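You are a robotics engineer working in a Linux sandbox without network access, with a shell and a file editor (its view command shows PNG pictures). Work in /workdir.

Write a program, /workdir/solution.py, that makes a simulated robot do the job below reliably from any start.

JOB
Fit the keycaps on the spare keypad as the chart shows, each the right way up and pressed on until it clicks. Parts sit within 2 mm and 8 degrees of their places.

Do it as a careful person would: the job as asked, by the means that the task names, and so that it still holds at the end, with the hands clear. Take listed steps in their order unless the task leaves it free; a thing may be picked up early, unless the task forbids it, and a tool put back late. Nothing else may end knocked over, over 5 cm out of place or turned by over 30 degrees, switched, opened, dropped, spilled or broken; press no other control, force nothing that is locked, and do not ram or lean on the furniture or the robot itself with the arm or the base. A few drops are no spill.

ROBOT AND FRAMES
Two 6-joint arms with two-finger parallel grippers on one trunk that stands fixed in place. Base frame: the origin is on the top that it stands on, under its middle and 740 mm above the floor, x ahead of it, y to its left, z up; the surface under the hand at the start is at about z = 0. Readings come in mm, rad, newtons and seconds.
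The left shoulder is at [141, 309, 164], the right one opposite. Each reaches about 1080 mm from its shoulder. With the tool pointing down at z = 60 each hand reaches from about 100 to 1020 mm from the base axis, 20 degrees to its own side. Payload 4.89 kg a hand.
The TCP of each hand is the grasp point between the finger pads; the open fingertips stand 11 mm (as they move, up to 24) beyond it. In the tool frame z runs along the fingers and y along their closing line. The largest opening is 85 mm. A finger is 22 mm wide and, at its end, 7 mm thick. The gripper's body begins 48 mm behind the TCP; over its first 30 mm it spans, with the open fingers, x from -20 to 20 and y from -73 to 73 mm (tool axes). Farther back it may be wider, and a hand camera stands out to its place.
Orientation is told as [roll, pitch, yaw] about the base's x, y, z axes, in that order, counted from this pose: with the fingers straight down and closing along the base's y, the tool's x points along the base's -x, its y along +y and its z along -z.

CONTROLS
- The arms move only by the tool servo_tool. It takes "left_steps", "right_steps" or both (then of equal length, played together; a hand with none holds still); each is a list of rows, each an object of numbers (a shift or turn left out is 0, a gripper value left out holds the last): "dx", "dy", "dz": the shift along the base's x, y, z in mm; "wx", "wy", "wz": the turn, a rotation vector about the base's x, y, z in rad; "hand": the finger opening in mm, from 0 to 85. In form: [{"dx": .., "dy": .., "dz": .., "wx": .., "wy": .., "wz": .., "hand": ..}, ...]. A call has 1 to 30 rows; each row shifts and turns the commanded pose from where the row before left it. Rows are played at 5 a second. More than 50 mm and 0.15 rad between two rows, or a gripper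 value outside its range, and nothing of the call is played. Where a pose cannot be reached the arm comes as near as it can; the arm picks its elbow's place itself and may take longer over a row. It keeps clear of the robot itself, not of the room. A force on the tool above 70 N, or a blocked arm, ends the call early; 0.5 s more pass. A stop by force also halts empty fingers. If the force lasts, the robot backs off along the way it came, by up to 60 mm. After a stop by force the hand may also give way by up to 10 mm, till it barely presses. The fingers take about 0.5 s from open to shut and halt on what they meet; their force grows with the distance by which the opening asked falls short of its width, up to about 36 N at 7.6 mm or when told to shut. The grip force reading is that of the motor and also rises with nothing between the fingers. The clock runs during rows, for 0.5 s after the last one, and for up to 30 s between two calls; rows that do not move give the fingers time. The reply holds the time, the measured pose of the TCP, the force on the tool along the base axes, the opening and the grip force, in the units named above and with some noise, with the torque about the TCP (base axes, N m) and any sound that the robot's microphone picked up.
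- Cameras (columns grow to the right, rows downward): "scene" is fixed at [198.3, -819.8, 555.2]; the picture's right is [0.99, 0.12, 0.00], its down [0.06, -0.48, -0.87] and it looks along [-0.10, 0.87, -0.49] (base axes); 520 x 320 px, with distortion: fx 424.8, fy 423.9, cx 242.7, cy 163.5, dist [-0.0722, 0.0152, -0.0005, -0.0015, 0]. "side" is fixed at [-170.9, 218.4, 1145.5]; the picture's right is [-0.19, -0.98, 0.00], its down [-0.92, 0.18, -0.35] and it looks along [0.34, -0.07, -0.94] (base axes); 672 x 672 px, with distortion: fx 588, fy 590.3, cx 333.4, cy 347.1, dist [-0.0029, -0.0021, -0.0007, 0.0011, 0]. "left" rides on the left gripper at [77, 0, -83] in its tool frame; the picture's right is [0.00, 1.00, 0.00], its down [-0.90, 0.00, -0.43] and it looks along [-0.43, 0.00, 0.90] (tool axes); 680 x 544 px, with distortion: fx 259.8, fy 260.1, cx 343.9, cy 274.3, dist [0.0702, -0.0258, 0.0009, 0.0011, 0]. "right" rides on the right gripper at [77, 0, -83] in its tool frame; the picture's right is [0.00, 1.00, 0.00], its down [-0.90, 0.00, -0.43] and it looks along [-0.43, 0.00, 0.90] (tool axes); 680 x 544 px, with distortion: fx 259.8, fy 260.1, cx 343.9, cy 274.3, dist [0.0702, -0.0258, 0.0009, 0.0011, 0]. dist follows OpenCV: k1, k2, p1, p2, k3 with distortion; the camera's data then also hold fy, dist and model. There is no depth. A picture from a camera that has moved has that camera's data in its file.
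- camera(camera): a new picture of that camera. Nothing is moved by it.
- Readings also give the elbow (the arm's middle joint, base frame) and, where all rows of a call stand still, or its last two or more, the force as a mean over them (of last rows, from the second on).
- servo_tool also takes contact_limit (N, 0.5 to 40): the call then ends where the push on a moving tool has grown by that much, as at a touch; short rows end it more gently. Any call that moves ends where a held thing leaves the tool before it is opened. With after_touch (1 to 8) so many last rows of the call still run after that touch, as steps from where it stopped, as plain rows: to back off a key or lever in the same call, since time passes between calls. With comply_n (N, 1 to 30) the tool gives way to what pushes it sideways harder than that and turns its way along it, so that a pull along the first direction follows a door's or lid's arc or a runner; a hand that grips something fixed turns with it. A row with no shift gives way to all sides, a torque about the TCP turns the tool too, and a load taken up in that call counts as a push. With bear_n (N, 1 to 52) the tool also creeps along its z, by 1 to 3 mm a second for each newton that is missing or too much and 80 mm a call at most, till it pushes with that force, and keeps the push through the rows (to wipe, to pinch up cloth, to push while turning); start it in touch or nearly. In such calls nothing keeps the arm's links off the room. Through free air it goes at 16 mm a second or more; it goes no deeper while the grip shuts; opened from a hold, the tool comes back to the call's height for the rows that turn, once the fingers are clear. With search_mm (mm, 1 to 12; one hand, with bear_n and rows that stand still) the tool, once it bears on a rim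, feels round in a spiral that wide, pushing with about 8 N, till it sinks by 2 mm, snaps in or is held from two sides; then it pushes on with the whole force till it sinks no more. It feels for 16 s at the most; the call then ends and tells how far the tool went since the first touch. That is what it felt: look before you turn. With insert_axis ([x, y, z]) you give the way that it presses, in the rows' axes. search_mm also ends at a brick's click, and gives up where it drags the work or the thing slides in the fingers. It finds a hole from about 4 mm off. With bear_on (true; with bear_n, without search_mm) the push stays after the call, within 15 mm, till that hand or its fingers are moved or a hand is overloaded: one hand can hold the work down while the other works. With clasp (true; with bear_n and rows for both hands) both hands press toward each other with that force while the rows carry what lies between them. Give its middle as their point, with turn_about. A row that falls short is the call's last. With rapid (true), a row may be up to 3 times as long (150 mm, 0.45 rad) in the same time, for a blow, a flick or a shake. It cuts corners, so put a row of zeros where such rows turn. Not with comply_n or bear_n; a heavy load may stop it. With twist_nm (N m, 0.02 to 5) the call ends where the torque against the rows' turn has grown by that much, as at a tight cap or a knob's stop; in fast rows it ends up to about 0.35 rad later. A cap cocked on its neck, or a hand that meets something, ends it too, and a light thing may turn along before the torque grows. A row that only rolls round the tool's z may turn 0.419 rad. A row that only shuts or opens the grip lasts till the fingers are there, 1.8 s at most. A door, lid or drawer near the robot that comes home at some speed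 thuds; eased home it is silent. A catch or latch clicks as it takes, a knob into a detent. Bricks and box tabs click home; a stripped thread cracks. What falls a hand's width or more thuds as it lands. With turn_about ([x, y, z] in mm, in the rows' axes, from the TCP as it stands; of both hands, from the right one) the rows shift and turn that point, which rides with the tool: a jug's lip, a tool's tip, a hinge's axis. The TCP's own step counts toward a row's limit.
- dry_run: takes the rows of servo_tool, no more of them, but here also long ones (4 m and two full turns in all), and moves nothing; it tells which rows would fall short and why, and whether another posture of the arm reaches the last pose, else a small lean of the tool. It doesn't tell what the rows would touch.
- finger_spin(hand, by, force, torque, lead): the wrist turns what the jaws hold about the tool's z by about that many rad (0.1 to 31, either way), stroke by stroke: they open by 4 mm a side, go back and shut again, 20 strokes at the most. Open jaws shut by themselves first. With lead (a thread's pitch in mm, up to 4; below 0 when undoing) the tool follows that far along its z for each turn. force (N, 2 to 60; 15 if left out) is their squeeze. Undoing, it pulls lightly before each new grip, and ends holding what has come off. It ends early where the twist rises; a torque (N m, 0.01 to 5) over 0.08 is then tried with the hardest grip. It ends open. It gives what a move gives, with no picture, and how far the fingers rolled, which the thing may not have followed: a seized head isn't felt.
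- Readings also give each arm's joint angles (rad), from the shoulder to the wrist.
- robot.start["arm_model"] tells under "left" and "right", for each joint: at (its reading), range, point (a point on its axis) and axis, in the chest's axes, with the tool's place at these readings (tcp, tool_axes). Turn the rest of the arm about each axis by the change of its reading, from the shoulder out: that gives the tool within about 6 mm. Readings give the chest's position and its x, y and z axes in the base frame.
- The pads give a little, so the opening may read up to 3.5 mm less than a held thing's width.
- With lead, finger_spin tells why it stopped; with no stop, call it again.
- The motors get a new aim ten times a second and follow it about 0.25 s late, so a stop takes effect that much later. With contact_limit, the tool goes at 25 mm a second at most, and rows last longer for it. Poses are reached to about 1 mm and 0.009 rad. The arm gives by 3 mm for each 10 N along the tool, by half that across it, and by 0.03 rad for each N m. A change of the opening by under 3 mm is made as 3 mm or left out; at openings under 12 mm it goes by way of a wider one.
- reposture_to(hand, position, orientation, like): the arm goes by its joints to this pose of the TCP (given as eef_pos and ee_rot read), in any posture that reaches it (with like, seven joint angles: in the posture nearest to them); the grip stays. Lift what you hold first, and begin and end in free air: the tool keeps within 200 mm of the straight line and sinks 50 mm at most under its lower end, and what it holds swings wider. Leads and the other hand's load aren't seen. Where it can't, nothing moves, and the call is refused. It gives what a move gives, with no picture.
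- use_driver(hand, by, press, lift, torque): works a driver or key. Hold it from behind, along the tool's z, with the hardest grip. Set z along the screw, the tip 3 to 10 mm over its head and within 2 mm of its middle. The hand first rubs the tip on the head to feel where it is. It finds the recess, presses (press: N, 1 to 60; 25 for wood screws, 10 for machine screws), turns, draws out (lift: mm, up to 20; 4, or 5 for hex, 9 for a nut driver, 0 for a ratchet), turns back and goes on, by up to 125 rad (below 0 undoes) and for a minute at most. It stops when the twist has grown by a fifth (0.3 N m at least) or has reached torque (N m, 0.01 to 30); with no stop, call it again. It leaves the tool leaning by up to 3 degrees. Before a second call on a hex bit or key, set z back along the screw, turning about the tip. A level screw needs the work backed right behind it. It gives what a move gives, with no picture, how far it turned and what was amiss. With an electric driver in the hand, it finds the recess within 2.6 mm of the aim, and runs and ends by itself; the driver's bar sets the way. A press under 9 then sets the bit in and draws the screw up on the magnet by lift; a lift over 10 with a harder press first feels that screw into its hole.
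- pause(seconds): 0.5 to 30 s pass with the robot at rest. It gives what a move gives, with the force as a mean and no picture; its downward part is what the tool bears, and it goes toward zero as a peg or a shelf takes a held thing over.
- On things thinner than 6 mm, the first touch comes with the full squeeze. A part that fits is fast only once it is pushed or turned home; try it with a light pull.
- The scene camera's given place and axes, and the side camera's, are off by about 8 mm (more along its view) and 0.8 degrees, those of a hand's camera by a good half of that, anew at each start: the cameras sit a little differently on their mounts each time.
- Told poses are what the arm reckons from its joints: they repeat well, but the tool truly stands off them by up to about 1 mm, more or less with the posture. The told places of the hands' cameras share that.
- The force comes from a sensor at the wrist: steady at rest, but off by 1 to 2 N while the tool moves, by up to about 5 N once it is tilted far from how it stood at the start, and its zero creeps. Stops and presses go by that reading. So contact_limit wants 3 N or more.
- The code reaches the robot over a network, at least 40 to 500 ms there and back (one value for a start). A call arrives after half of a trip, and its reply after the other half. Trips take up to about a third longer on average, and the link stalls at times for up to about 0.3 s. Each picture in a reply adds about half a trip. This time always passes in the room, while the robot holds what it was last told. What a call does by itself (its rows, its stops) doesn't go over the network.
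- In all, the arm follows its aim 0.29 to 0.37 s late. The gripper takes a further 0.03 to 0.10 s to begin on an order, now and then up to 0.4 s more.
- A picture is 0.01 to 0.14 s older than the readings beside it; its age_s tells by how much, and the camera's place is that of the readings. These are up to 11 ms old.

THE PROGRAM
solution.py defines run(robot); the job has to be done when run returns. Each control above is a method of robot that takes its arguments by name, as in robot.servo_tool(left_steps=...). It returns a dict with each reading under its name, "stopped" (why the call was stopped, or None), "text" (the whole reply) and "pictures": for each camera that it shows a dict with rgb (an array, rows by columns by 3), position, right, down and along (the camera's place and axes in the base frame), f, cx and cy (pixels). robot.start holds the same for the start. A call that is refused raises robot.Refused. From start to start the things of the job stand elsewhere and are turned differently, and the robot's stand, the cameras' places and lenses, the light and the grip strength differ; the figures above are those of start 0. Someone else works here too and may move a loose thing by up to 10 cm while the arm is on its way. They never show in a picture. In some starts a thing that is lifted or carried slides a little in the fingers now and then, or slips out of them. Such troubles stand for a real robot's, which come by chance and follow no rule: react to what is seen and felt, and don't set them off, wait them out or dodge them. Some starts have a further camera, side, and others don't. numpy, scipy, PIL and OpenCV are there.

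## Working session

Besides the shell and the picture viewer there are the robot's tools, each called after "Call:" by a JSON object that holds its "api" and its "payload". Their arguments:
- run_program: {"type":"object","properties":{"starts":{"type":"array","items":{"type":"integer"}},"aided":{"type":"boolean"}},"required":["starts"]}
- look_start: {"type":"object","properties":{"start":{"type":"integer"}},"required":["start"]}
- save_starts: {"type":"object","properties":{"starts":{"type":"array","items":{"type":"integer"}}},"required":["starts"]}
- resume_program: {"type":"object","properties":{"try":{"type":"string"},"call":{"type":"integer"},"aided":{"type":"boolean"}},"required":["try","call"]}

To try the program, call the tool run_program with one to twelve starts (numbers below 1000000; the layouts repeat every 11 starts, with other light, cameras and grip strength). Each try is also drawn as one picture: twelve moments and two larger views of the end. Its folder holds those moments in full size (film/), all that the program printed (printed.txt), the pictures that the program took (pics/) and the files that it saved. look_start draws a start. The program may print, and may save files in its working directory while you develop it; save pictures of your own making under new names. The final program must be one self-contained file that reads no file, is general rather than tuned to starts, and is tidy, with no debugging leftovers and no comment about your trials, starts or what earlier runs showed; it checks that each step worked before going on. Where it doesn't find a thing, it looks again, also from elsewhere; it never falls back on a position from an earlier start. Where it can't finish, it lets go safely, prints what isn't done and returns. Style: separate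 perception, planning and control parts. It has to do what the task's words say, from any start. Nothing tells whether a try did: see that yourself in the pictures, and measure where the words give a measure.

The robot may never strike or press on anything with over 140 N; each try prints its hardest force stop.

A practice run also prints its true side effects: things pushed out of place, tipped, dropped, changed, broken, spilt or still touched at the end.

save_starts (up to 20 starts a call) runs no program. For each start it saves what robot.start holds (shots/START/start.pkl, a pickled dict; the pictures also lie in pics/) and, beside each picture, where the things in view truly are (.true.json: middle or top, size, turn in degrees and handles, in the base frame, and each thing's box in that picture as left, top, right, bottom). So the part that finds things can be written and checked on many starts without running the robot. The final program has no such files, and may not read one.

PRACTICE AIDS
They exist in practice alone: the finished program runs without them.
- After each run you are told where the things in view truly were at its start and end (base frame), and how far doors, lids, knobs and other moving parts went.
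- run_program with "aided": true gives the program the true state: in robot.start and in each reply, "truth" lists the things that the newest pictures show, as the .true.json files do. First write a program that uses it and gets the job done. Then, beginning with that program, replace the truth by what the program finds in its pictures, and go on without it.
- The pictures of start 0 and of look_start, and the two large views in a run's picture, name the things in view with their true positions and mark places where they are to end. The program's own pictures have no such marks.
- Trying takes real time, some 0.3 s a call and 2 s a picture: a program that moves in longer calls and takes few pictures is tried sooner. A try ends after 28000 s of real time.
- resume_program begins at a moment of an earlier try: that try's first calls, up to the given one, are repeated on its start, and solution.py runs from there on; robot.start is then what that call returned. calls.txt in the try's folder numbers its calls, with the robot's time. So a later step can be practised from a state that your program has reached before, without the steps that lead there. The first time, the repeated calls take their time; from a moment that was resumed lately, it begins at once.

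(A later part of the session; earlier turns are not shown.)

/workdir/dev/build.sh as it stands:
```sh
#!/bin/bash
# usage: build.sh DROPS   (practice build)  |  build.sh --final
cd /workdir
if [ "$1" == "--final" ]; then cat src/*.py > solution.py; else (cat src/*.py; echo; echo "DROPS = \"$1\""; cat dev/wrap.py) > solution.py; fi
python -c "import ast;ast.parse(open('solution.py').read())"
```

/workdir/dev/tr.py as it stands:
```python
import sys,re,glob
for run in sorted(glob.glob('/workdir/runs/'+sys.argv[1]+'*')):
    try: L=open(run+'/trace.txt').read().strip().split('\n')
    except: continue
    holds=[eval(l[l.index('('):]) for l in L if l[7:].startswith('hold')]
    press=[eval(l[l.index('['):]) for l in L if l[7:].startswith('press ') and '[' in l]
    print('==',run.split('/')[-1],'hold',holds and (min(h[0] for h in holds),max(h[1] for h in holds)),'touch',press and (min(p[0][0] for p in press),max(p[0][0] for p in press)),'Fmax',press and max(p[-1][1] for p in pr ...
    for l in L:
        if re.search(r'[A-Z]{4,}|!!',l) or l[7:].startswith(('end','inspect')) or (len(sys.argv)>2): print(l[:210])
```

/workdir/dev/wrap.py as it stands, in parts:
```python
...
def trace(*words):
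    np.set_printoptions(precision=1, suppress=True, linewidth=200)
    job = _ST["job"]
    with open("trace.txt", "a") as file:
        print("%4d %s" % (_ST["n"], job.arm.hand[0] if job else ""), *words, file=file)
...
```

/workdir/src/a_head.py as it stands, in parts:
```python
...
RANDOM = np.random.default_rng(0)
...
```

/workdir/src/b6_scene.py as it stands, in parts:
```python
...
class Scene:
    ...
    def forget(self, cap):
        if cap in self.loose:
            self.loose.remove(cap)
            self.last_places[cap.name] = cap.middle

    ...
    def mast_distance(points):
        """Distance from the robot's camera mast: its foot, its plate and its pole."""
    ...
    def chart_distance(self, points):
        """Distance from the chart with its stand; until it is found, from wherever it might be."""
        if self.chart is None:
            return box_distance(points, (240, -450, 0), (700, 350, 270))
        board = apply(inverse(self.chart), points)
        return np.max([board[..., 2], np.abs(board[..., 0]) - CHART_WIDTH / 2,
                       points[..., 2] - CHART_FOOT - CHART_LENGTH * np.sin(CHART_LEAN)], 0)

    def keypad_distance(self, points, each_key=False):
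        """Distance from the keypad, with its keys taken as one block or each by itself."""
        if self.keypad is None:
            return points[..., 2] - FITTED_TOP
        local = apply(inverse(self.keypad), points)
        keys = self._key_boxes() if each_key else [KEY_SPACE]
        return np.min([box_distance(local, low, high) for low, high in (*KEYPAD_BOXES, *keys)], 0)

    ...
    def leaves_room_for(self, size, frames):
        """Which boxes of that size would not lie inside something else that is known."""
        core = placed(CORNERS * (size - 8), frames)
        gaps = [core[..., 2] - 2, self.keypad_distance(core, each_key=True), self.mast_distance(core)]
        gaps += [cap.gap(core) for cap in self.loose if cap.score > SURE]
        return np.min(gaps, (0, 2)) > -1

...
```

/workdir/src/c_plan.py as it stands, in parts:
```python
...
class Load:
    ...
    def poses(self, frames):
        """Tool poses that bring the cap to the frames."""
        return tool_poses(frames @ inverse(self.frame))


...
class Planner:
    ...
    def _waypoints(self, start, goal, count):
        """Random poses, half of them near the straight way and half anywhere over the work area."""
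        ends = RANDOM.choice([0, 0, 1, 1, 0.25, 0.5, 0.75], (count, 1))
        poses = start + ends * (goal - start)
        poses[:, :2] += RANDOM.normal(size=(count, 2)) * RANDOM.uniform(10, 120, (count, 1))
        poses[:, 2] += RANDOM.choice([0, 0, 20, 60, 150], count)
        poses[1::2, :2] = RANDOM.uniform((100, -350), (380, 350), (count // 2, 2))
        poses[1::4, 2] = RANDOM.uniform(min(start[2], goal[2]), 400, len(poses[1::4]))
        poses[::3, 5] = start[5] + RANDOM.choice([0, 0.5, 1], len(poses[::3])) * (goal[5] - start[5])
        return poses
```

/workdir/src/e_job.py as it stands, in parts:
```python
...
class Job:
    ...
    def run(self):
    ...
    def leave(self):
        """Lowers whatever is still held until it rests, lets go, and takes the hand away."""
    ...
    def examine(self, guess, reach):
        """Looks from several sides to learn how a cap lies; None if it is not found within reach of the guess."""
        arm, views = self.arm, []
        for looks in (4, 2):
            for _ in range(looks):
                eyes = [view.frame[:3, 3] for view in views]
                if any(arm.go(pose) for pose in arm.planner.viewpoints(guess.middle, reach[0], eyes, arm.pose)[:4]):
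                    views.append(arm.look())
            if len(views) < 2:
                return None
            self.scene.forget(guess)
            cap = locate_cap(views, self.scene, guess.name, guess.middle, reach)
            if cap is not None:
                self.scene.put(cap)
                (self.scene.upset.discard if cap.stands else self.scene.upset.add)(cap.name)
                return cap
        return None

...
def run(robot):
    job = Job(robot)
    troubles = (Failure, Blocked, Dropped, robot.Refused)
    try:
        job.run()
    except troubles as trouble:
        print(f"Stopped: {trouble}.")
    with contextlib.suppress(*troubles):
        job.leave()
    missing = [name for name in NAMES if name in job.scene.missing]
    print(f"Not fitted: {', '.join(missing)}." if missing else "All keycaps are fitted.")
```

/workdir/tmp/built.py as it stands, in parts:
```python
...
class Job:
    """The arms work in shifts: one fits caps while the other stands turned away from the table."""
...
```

```bash
cd /workdir && for r in 014 015 016; do python dev/tr.py $r | grep -E "==|!!|SLID" | cut -c1-190; done; cat src/b5c_tumbled.py; grep -n "def table_grid" -A8 src/*.py
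```

```text
== 014_start33 hold [] touch [] Fmax []
== 014_start34 hold [] touch [] Fmax []
== 014_start36 hold [] touch [] Fmax []
== 014_start37 hold [] touch [] Fmax []
== 014_start38 hold [] touch [] Fmax []
== 014_start39 hold [] touch [] Fmax []
== 014_start40 hold [] touch [] Fmax []
== 014_start41 hold [] touch [] Fmax []
== 014_start42 hold [] touch [] Fmax []
== 014_start43 hold [] touch [] Fmax []
== 015_start44 hold [] touch [] Fmax []
== 015_start45 hold [] touch [] Fmax []
== 015_start47 hold [] touch [] Fmax []
== 015_start51 hold [] touch [] Fmax []
== 015_start52 hold [] touch [] Fmax []
== 015_start53 hold [] touch [] Fmax []
== 016_start55 hold (0.96, 1.1) touch (1.0, 1.7) Fmax 23.3
 795 r !! Dropped in fit 8 slipped out of the fingers [ 63.5 206.3  81.7   0.    0.    1.1]
== 016_start56 hold (0.97, 0.8) touch (1.7, 2.0) Fmax 22.8
== 016_start57 hold (0.95, 0.8) touch (1.1, 1.9) Fmax 36.6
== 016_start58 hold (0.95, 1.2) touch (0.7, 1.6) Fmax 37.8
== 016_start59 hold (0.97, 0.8) touch (1.5, 1.9) Fmax 23.1
 226 l !! Dropped in take ENT slipped out of the fingers [ 299.1 -206.1   82.     0.     0.    -1.6]
== 016_start60 hold (0.94, 0.8) touch (1.4, 1.9) Fmax 37.5
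# ---- Caps that have tumbled ----

BOX_EDGES = np.array([(i, j) for i, j in itertools.combinations(range(8), 2) if np.abs(CORNERS[i] - CORNERS[j]).sum() == 1])
BOX_SEARCH = (  # blur in pixels, boxes kept, least spacing between them, variants tried of each, and step
    (2.5, 4000, 2, 8, 2.0), (1.5, 600, 3, 16, 1.2), (0.8, 80, 5, 30, 0.6), (0.5, 8, 12, 60, 0.25),
)


def outline_scores(views, fields, size, frames):
    """For each frame, how much of the outline of a box there runs along edges of the pictures."""
    if len(frames) > 5000:
        return np.concatenate([outline_scores(views, fields, size, part) for part in np.array_split(frames, 2)])
    corners, support, length, witnesses = placed(CORNERS * size, frames), 0, 1e-6, 0
    for view, field in zip(views, fields):
        within = in_free_field(view.frame, frames[:, :3, 3])
        eye = np.einsum("ni,nij->nj", view.frame[:3, 3] - frames[:, :3, 3], frames[:, :3, :3])
        shown = ((eye * (np.abs(eye) > size / 2))[:, None] * CORNERS[BOX_EDGES].sum(1) > 0).any(-1) & within[:, None]
        ends = (view.project(corners) @ [1, 1j]).astype(np.complex64)[:, BOX_EDGES]
        span = ends[..., 1] - ends[..., 0]
        pixels = ends[..., :1] + span[..., None] * np.float32([0.125, 0.375, 0.625, 0.875]) + (0.5 + 0.5j)
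        rows, columns = (np.clip(part, 0, limit - 1).astype(int) for part, limit in zip((pixels.imag, pixels.real), field.shape))
        support -= (shown * (field[rows, columns].mean(-1) * span.conj() ** 2).real / (np.abs(span) + 1e-3)).sum(1)
        length += (shown * np.abs(span)).sum(1)
        witnesses += within
    return support / length * witnesses / (witnesses + 1) * (len(views) + 1) / len(views)


def fit_boxes(views, scene, size, frames, free):
    """The few best outlines, and their scores, reached from the frames by the free shifts and turns."""
    for blur, count, spacing, variants, step in BOX_SEARCH:
        score = functools.partial(outline_scores, views, [view.edges(blur) for view in views], size)
        frames = frames[np.argsort(-score(frames))[:8 * count]]
        frames = frames[scene.leaves_room_for(size, frames)]
        if len(frames) == 0:
            return frames, np.zeros(0)
        distinct = np.unique(frames[:, :3, 3] // spacing, axis=0, return_index=True)[1]
        frames = frames[np.sort(distinct)[:count]]
        for _ in range(3):
            trials = np.repeat(frames, variants, 0)
            motions = RANDOM.normal(size=(len(trials), 6)) * step * np.isin(range(6), free)
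            motions[::variants] = 0
            trials[:, :3, 3] += motions[:, :3]
            trials[:, :3, :3] = Rotation.from_rotvec(motions[:, 3:] * 1.5 / size.max()).as_matrix() @ trials[:, :3, :3]
            scores = score(trials).reshape(-1, variants)
            frames = trials[np.arange(len(frames)) * variants + scores.argmax(1)]
    return frames, scores.max(1) * scene.leaves_room_for(size, frames)


def boxes_on_table(view, scene, name):
    """Middles of things on the table that have the outline of that cap, lying on any face; the clearest first."""
    size, spots = cap_size(name), table_grid(3) - [0, 0, CAP_HEIGHT / 2]
    spots = spots[in_free_field(view.frame, spots) & legible(view.frame, spots, 1.5)]
    busy = cv2.GaussianBlur(np.abs(view.edges(1.0)), (0, 0), 8)
    spots = spots[map_coordinates(busy, view.project(spots).T[::-1], order=0) > 0.04]
    spots = spots[scene.in_sight(view.frame[:3, 3], spots)]
    if len(spots) == 0:
        return []
    spots = np.repeat(spots, 30, 0)
    frames = level_frames(np.column_stack([spots, RANDOM.uniform(0, 2 * np.pi, len(spots))]))
    frames[:, :3, :3] = frames[:, :3, :3] @ RANDOM.choice(CUBE_TURNS, len(frames))
    frames[:, 2, 3] = np.abs(frames[:, 2, :3]) @ size / 2
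    frames, scores = fit_boxes([view], scene, size, frames, (0, 1, 5))
    return [frames[i, :3, 3] for i in np.argsort(-scores) if scores[i] > 0.5]


@functools.cache
def socket_pattern(name):
    half = cap_size(name) / 2
    places = grid(np.arange(1.5 - half[0], half[0] - 1), np.arange(1.5 - half[1], half[1] - 1), [-half[2]])
    from_socket = np.abs(np.abs(places) - (half - CAP_WIDTH / 2))[:, :2].max(1)
    return Pattern(places, ndtr((from_socket - STEM_WIDTH / 2) / 0.8))


def orient(views, name, box):
    """The cap that fills a box, turned so that its legend or its sockets show best."""
    def evidence(candidate):
        shifted = candidate @ level_frames(grid(range(-2, 3), range(-2, 3), [0], [0]))
        eyes = apply(inverse(candidate), [view.frame[:3, 3] for view in views])
        return max(((legend_pattern(name, 0.7) if eye[2] > 0 else socket_pattern(name)).search(view, shifted)[1]
                    for view, eye in zip(views, eyes) if abs(eye[2]) > 0.25 * np.linalg.norm(eye)), default=0)

    size = cap_size(name)
    candidates = [box @ frame(0, turn) for turn in CUBE_TURNS if np.allclose(np.abs(turn) @ size, size)]
    return max((Cap(name, candidate, evidence(candidate)) for candidate in candidates), key=lambda cap: cap.score)


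def laid_flat(box, size):
    """The frame of a box laid exactly on the table, if it nearly lies so."""
    axis = np.abs(box[2, :3]).argmax()
    normal = box[:3, axis] * np.sign(box[2, axis])
    if normal[2] < 0.98 or abs(box[2, 3] - size[axis] / 2) > 2.5:
        return box
    return frame([*box[:2, 3], size[axis] / 2], Rotation.align_vectors(UP, normal)[0].as_matrix() @ box[:3, :3])


def locate_cap(views, scene, name, middle, reach):
    """The cap, lying in any way within reach (along x, y and z) of the middle; None if it is not there."""
    frames = np.tile(np.eye(4), (int(max(8 * np.prod(reach), 30_000)), 1, 1))
    frames[:, :3, 3] = middle + RANDOM.uniform(-1, 1, (len(frames), 3)) * reach
    frames[:, :3, :3] = Rotation.random(len(frames), RANDOM).as_matrix()
    boxes, outlines = fit_boxes(views, scene, cap_size(name), frames, range(6))
    found = [(orient(views, name, box), outline) for box, outline in zip(boxes, outlines) if outline > 0.5]
    found = [(cap.score + 2 * outline, cap.frame) for cap, outline in found]
    merit, box = max(found, key=lambda pair: pair[0], default=(0, None))
    return Cap(name, laid_flat(box, cap_size(name))) if merit > 1.8 else None


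src/b5_caps.py:44:def table_grid(spacing):
src/b5_caps.py-45-    return grid(*(np.arange(low, high, spacing) for low, high in zip(TABLE_LOW, TABLE_HIGH)), [CAP_HEIGHT])
src/b5_caps.py-46-
src/b5_caps.py-47-
src/b5_caps.py-48-def legible(camera, points, limit):
src/b5_caps.py-49-    """Which points of the table a camera at that frame shows with pixels under about the limit, in mm."""
src/b5_caps.py-50-    distance = np.linalg.norm(points - camera[:3, 3], axis=-1)
src/b5_caps.py-51-    depth = (points - camera[:3, 3]) @ camera[:3, 2]
src/b5_caps.py-52-    return depth**2 < limit * FOCAL_LENGTH * np.minimum(camera[2, 3] - points[..., 2], depth * depth / distance * 1.3)
```

View /workdir/runs/022_start62/film.png

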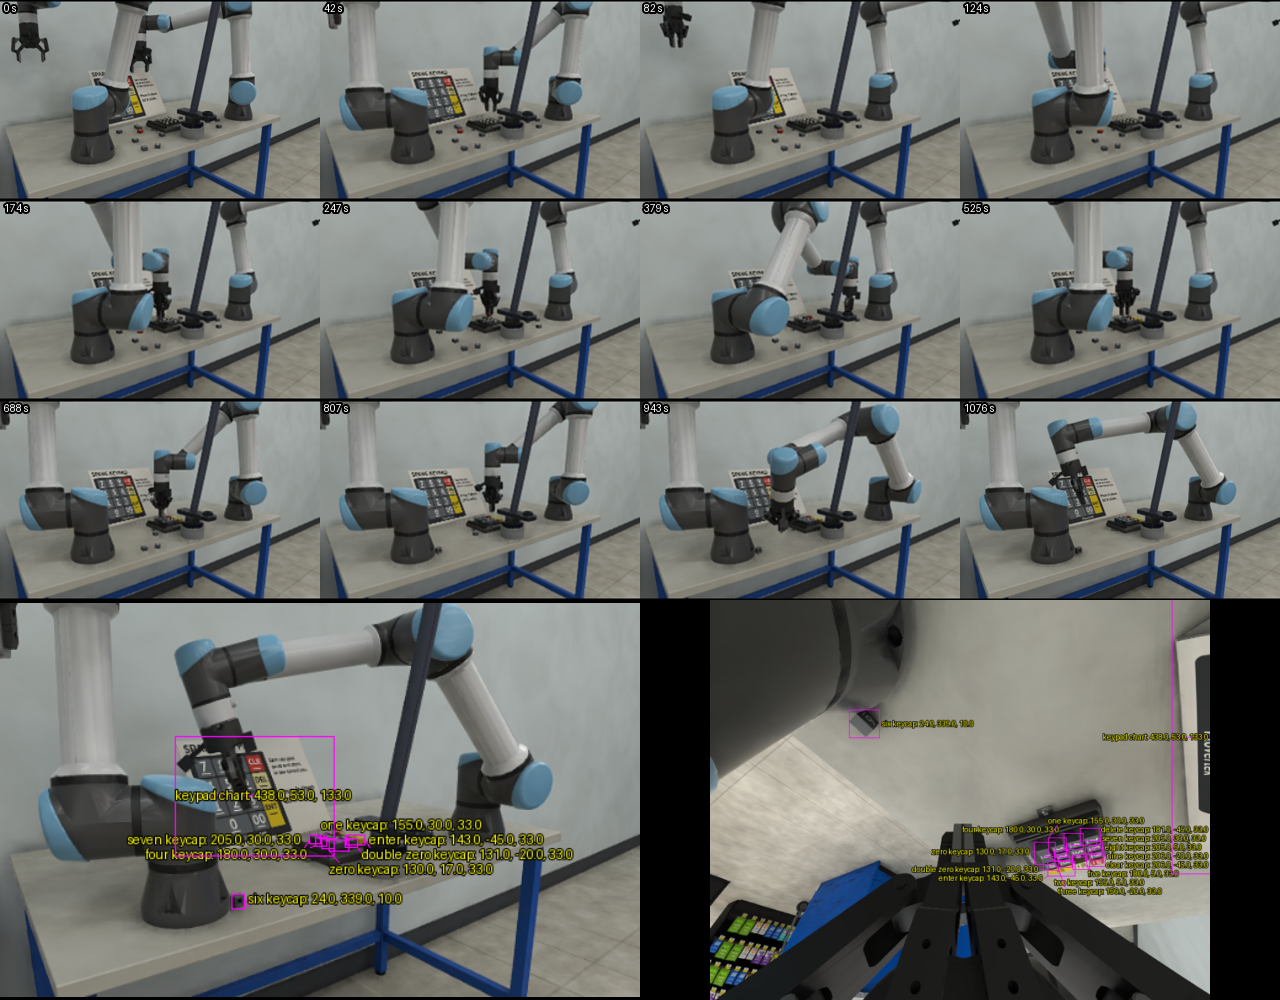

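```bash
cd /workdir && cp -r src bak/src022 && python - <<'E'
import re
def sub(f,a,b):
    s=open(f).read(); assert s.count(a)==1,(f,a,s.count(a)); open(f,'w').write(s.replace(a,b))
sub('src/c_plan.py',"poses[1::4, 2] = RANDOM.uniform(min(start[2], goal[2]), 400, len(poses[1::4]))","poses[1::4, 2] = RANDOM.uniform(min(start[2], goal[2], 350), 400, len(poses[1::4]))")
sub('src/b6_scene.py',"gaps = [core[..., 2] - 2, self.keypad_distance(core, each_key=True), self.mast_distance(core)]",
 "gaps = [core[..., 2] - 2, self.keypad_distance(core, each_key=True), self.mast_distance(core), self.chart_distance(core)]")
sub('src/e_job.py',"""            if len(views) < 2:
                return None
            self.scene.forget(guess)
""","""            self.scene.forget(guess)
            if len(views) < 2:
                return None
""")
sub('src/e_job.py',"""    troubles = (Failure, Blocked, Dropped, robot.Refused)
    try:
        job.run()
    except troubles as trouble:
        print(f"Stopped: {trouble}.")
    with contextlib.suppress(*troubles):
        job.leave()
""","""    for part in (job.run, job.leave):
        try:
            part()
        except Exception as trouble:
            print(f"Stopped ({type(trouble).__name__}): {trouble}")
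""")
E
cat src/b1_view.py src/b5_caps.py; cat dev/ex.py
```

```text
# =============================================================================
# Perception
# =============================================================================

CAMERA_IN_TOOL = frame((77, 0, -83), np.array([[0, 1, 0], [-0.903, 0, -0.43], [-0.43, 0, 0.903]]).T)
FOCAL_LENGTH, PICTURE_BLUR, FINGERTIP_ROW = 260.0, 0.8, 315  # pixels


class View:
    """A picture of a hand camera; mount is the correction to the camera's told place."""

    def __init__(self, picture, mount):
        self.colour = picture["rgb"].astype(np.float32)
        self.light = self.colour[..., 1].copy()
        axes = np.array([picture["right"], picture["down"], picture["along"]], float).T
        self.told = frame(picture["position"], Rotation.from_matrix(axes).as_matrix())
        self.frame = self.told @ mount
        self.focal = np.array([picture["f"], picture.get("fy", picture["f"])])
        self.centre = np.array([picture["cx"], picture["cy"]])
        self.distortion = picture.get("dist", np.zeros(5))

    def remount(self, mount):
        self.frame = self.told @ mount

    def project(self, points, camera=None):
        """Columns and rows of points; those out of the lens's field fall far outside the picture."""
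        local = apply(inverse(self.frame if camera is None else camera), points)
        depth = np.maximum(local[..., 2], 1e-3)
        x, y = local[..., 0] / depth, local[..., 1] / depth
        k1, k2, p1, p2, k3 = self.distortion
        r2 = np.minimum(x * x + y * y, 2.6)
        radial = 1 + r2 * (k1 + r2 * (k2 + r2 * k3))
        bent = [x * radial + 2 * p1 * x * y + p2 * (r2 + 2 * x * x), y * radial + p1 * (r2 + 2 * y * y) + 2 * p2 * x * y]
        return np.clip(np.stack(bent, -1), -9, 9) * self.focal + self.centre

    def sample(self, points):
        """Lightness at points, NaN outside the picture."""
        pixels = self.project(points)
        return map_coordinates(self.light, [pixels[..., 1], pixels[..., 0]], order=1, cval=np.nan)

    def pixel_size(self, point):
        """Length on a level face at the point that one pixel covers, in the coarser direction."""
        steps = self.project(point + np.eye(3)[:2]) - self.project(point)
        return 1 / max(np.linalg.svd(steps, compute_uv=False)[1], 1e-3)

    def blurred(self, pixels):
        view = copy.copy(self)
        view.light = cv2.GaussianBlur(self.light, (0, 0), pixels)
        return view

    def edges(self, blur):
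        """Edges as complex numbers: the size (up to 1) tells their sharpness, the angle is twice that of their normal."""
        level = np.log(cv2.GaussianBlur(self.colour, (0, 0), PICTURE_BLUR) + 12)
        slope = cv2.Sobel(level, -1, 1, 0, scale=1 / 8) + 1j * cv2.Sobel(level, -1, 0, 1, scale=1 / 8)
        field = (slope**2).sum(-1) / ((np.abs(slope) ** 2).sum(-1) + 0.035**2)
        return cv2.GaussianBlur(field.real, (0, 0), blur) + 1j * cv2.GaussianBlur(field.imag, (0, 0), blur)


def in_free_field(camera, points):
    """Which points a hand camera at that frame shows clear of the fingers and the picture's edges."""
    x, y, depth = np.moveaxis(apply(inverse(camera), points), -1, 0)
    return (np.abs(x) < 1.1 * depth) & (y > -0.9 * depth) & (y < 0.1 * depth)


def standardised(values):
    """Rows of values with mean 0 and length 1; NaN counts as the mean."""
    known = ~np.isnan(values)
    values = np.where(known, values, 0)
    values = known * (values - values.sum(-1, keepdims=True) / np.maximum(known.sum(-1, keepdims=True), 1))
    return values / (np.linalg.norm(values, axis=-1, keepdims=True) + 1e-6)


class Pattern:
    """Points of a thing in its own frame, and how light each of them looks; a shaded one ignores soft shadows."""

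    def __init__(self, points, shades, shaded=False):
        self.points = np.asarray(points, float)
        x, y, _ = self.points.T
        self.shadows = np.linalg.qr(np.column_stack([x**0, x, y, x * x, x * y, y * y]))[0][:, :6 * shaded]
        self.shades = self.contrast(np.asarray(shades, float))

    def contrast(self, light):
        light = standardised(light)
        return standardised(light - light @ self.shadows @ self.shadows.T) if self.shadows.size else light

    @classmethod
    def of_groups(cls, *groups):
        return cls(np.vstack([points for points, _ in groups]),
                   np.concatenate([np.full(len(points), shade) for points, shade in groups]))

    def scores(self, view, frames):
        """Correlation with the picture if the thing stood at each of the frames."""
        chunks = np.array_split(frames, 1 + len(frames) * len(self.points) // 300_000)
        return np.concatenate([self.contrast(view.sample(placed(self.points, chunk))) @ self.shades for chunk in chunks])

    def search(self, view, frames):
        scores = self.scores(view, frames)
        return frames[scores.argmax()], scores.max()

    def refine(self, views, start, free):
        """Best frame near the start and its correlation; free lists the shifts (0-2) and turns (3-5) to vary."""
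        def moved(values):
            motion = np.zeros(6)
            motion[list(free)] = values - 1
            return start @ nudge(motion * [1, 1, 1, 0.1, 0.1, 0.1])

        def misfit(values):
            points = apply(moved(values), self.points)
            return np.concatenate([self.contrast(view.sample(points)) - self.shades for view in views])

        fit = least_squares(misfit, np.ones(len(free)), diff_step=0.02, xtol=2e-3, ftol=1e-4, max_nfev=25)
        return moved(fit.x), 1 - fit.cost / len(views)


# ---- The loose caps ----

TABLE_LOW, TABLE_HIGH = np.array([-70.0, -560.0]), np.array([480.0, 520.0])  # where caps are sought
LIKELY, SURE = 0.87, 0.94  # correlations with a legend
DISC = np.array([place for place in grid(range(-9, 10), range(-9, 10)) if np.hypot(*place) < 9.1])
TRIALS = [(name, yaw) for name in NAMES for yaw in np.radians(np.arange(0, 360, 15))]
TRIAL_SHADES = standardised(np.array([legend_shades(name, DISC @ level_frame(0, 0, 0, yaw)[:2, :2], 1.1)
                                      for name, yaw in TRIALS])).astype(np.float32)


@dataclass(eq=False)
class Cap:
    """A cap with its frame at its middle; the score tells how well its legend was recognised."""
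    name: str
    frame: np.ndarray
    score: float = 1.0

    @property
    def middle(self):
        return self.frame[:3, 3]

    @property
    def top(self):
        return apply(self.frame, [0, 0, CAP_HEIGHT / 2])

    @property
    def stands(self):
        """Whether it stands upright on the table."""
        return self.frame[2, 2] > 0.999 and self.middle[2] < CAP_HEIGHT / 2 + 1

    @property
    def on_keypad(self):
        return self.middle[2] - np.abs(self.frame[2, :3]) @ cap_size(self.name) / 2 > 10

    def distance(self, other):
        return np.linalg.norm(self.middle - other.middle)

    def gap(self, points):
        """Distance of points from the cap's surface."""
        half = cap_size(self.name) / 2
        return box_distance(apply(inverse(self.frame), points), -half, half)


def table_grid(spacing):
    return grid(*(np.arange(low, high, spacing) for low, high in zip(TABLE_LOW, TABLE_HIGH)), [CAP_HEIGHT])


def legible(camera, points, limit):
    """Which points of the table a camera at that frame shows with pixels under about the limit, in mm."""
    distance = np.linalg.norm(points - camera[:3, 3], axis=-1)
    depth = (points - camera[:3, 3]) @ camera[:3, 2]
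    return depth**2 < limit * FOCAL_LENGTH * np.minimum(camera[2, 3] - points[..., 2], depth * depth / distance * 1.3)


def shows_well(pose, cap, scene):
    """Whether the camera of a hand at that pose has a close and free sight of the legend of a standing cap."""
    camera = tool_frame(pose) @ CAMERA_IN_TOOL
    corners = apply(cap.frame, np.column_stack([SQUARE * 12, np.full(4, CAP_HEIGHT / 2)]))
    return in_free_field(camera, cap.top) and legible(camera, cap.top, 0.95) and scene.in_sight(camera[:3, 3], corners).all()


def legend_spots(view, scene):
    """Patches of the table that look like a legend: their points, and these points' scores for all trials."""
    def usable(points):
        return (view.project(points)[:, 1] < FINGERTIP_ROW) & legible(view.frame, points, 1.7)

    coarse = table_grid(20)
    coarse = coarse[usable(coarse) & ~np.isnan(view.sample(coarse))]
    if len(coarse) == 0:
        return []
    xs, ys = (np.arange(values.min() - 30, values.max() + 30) for values in coarse.T[:2])
    points = grid(xs, ys, [CAP_HEIGHT]).reshape(len(xs), len(ys), 3)
    light = cv2.GaussianBlur(np.nan_to_num(view.sample(points)), (0, 0), 0.85)
    detail = cv2.GaussianBlur(np.abs(light - cv2.GaussianBlur(light, (0, 0), 2.5)), (0, 0), 3)
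    places = np.argwhere(detail[9:-9, 9:-9] > 0.8 + 0.015 * light[9:-9, 9:-9]) + 9
    places = places[usable(points[tuple(places.T)])]

    def scores(chosen):
        around = chosen[:, None] + DISC.astype(int)
        return standardised(light[around[..., 0], around[..., 1]]).astype(np.float32) @ TRIAL_SHADES.T

    best = np.zeros(light.shape, np.float32)
    for chunk in np.array_split(places, 1 + len(places) // 10_000):
        best[tuple(chunk.T)] = scores(chunk).max(1, initial=0)
    peaks = np.argwhere((best > 0.8) & (best == cv2.dilate(best, np.ones((17, 17)))))
    peaks = peaks[scene.in_sight(view.frame[:3, 3], points[tuple(peaks.T)])]
    nearby = (places[np.abs(places - peak).max(1) <= 6] for peak in peaks)
    return [(points[tuple(chosen.T)], scores(chosen)) for chosen in nearby]


def find_caps(view, scene):
    """The caps that stand upright on the table."""
    caps = []
    for tops, scores in legend_spots(view, scene):
        readings = {}
        for trial in np.argsort(-scores.max(0))[:8]:
            (name, yaw), top = TRIALS[trial], tops[scores[:, trial].argmax()]
            if name not in readings and scores[:, trial].max() > scores.max() - 0.1:
                start = level_frame(*top[:2], CAP_HEIGHT / 2, yaw)
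                fit = pattern_as_seen(name, view, top).refine([view], start, (0, 1, 5))
                readings[name] = Cap(name, *fit)
        caps.append(max(readings.values(), key=lambda cap: cap.score))
    return [cap for cap in caps if cap.score > LIKELY and scene.keypad_distance(cap.middle) > 5]


def match_cap(view, expected, reach):
    """The cap that shows its legend within reach of where it is expected, at the same height and turn."""
    pattern = pattern_as_seen(expected.name, view, expected.top)
    shifts = np.arange(-reach, reach + 0.1)
    start, _ = pattern.search(view, expected.frame @ level_frames(grid(shifts, shifts, [0], [0])))
    return Cap(expected.name, *pattern.refine([view], start, (0, 1, 5)))


def sits_at(view, expected):
    """Whether the view shows the cap's legend just where and how it is expected."""
    seen = match_cap(view, expected, 2)
    turn = wrap(yaw_of(seen.frame) - yaw_of(expected.frame))
    return seen.score > LIKELY and seen.distance(expected) < 1.5 and abs(turn) < np.radians(6)


from sol import *
def pics_of(run):
    calls=[int(l.split()[0]) for l in open(run+'/calls.txt') if l.split()[-1]=='camera']
    files=sorted((f for f in glob.glob(run+'/pics/*.png') if not os.path.basename(f).startswith('000_')), key=lambda f:int(os.path.basename(f).split('_')[0]))
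    assert len(calls)==len(files),(len(calls),len(files))
    return list(zip(calls,files))
def view_of(f,mount):
    p=json.load(open(f[:-4]+'.json')); p['rgb']=cv2.imread(f)[...,::-1].copy(); v=View(p,mount); v.rgb=p['rgb']; return v
def state(run,n,count=4):
    run='/workdir/runs/'+run
    d=pickle.load(open(run+'/scene_%04d.pkl'%n,'rb'))
    sc=Scene(); sc.keypad=d['keypad']; sc.chart=d['chart']; sc.cells=d['cells']; sc.fitted=d['fitted']; sc.loose=[Cap(*c) for c in d['loose']]; sc.failed_grasps=d['failed']
    V=[view_of(f,d['mount']) for c,f in pics_of(run) if c<=n][-count:]
    return sc,V,d
def planner(sc,h): return Planner(sc,h,swung_out('left' if h=='right' else 'right',PARKED_PAN))
def sheet(V,P,path,half=45,scale=3,caps=(),cols=3):
    out=[]
    for v in V:
        u=np.clip(v.project(np.array(P,float)).astype(int),0,[679,543])
        im=cv2.copyMakeBorder(v.rgb,half,half,half,half,0)[u[1]:u[1]+2*half,u[0]:u[0]+2*half]
        im=cv2.resize((255*(im/255.)**0.6).astype(np.uint8),None,fx=scale,fy=scale,interpolation=cv2.INTER_CUBIC)
        for c in caps:
            q=((v.project(apply(c.frame,CORNERS*cap_size(c.name)))-u+half+0.5)*scale).astype(int)
            for a,b in BOX_EDGES: cv2.line(im,tuple(map(int,q[a])),tuple(map(int,q[b])),(0,255,0),1)
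        out.append(im)
    while len(out)%cols: out.append(out[0]*0)
    cv2.imwrite(path,np.vstack([np.hstack(out[i:i+cols]) for i in range(0,len(out),cols)])[...,::-1])
```

```bash
cd /workdir && cat >> dev/wrap.py <<'E'
_jrun = Job.run
def _jrun2(self):
    try: _jrun(self)
    except Exception:
        trace("!! RUN", _tb.format_exc()); raise
Job.run = _jrun2
E
dev/build.sh "" && echo ok
```

```text
ok
```

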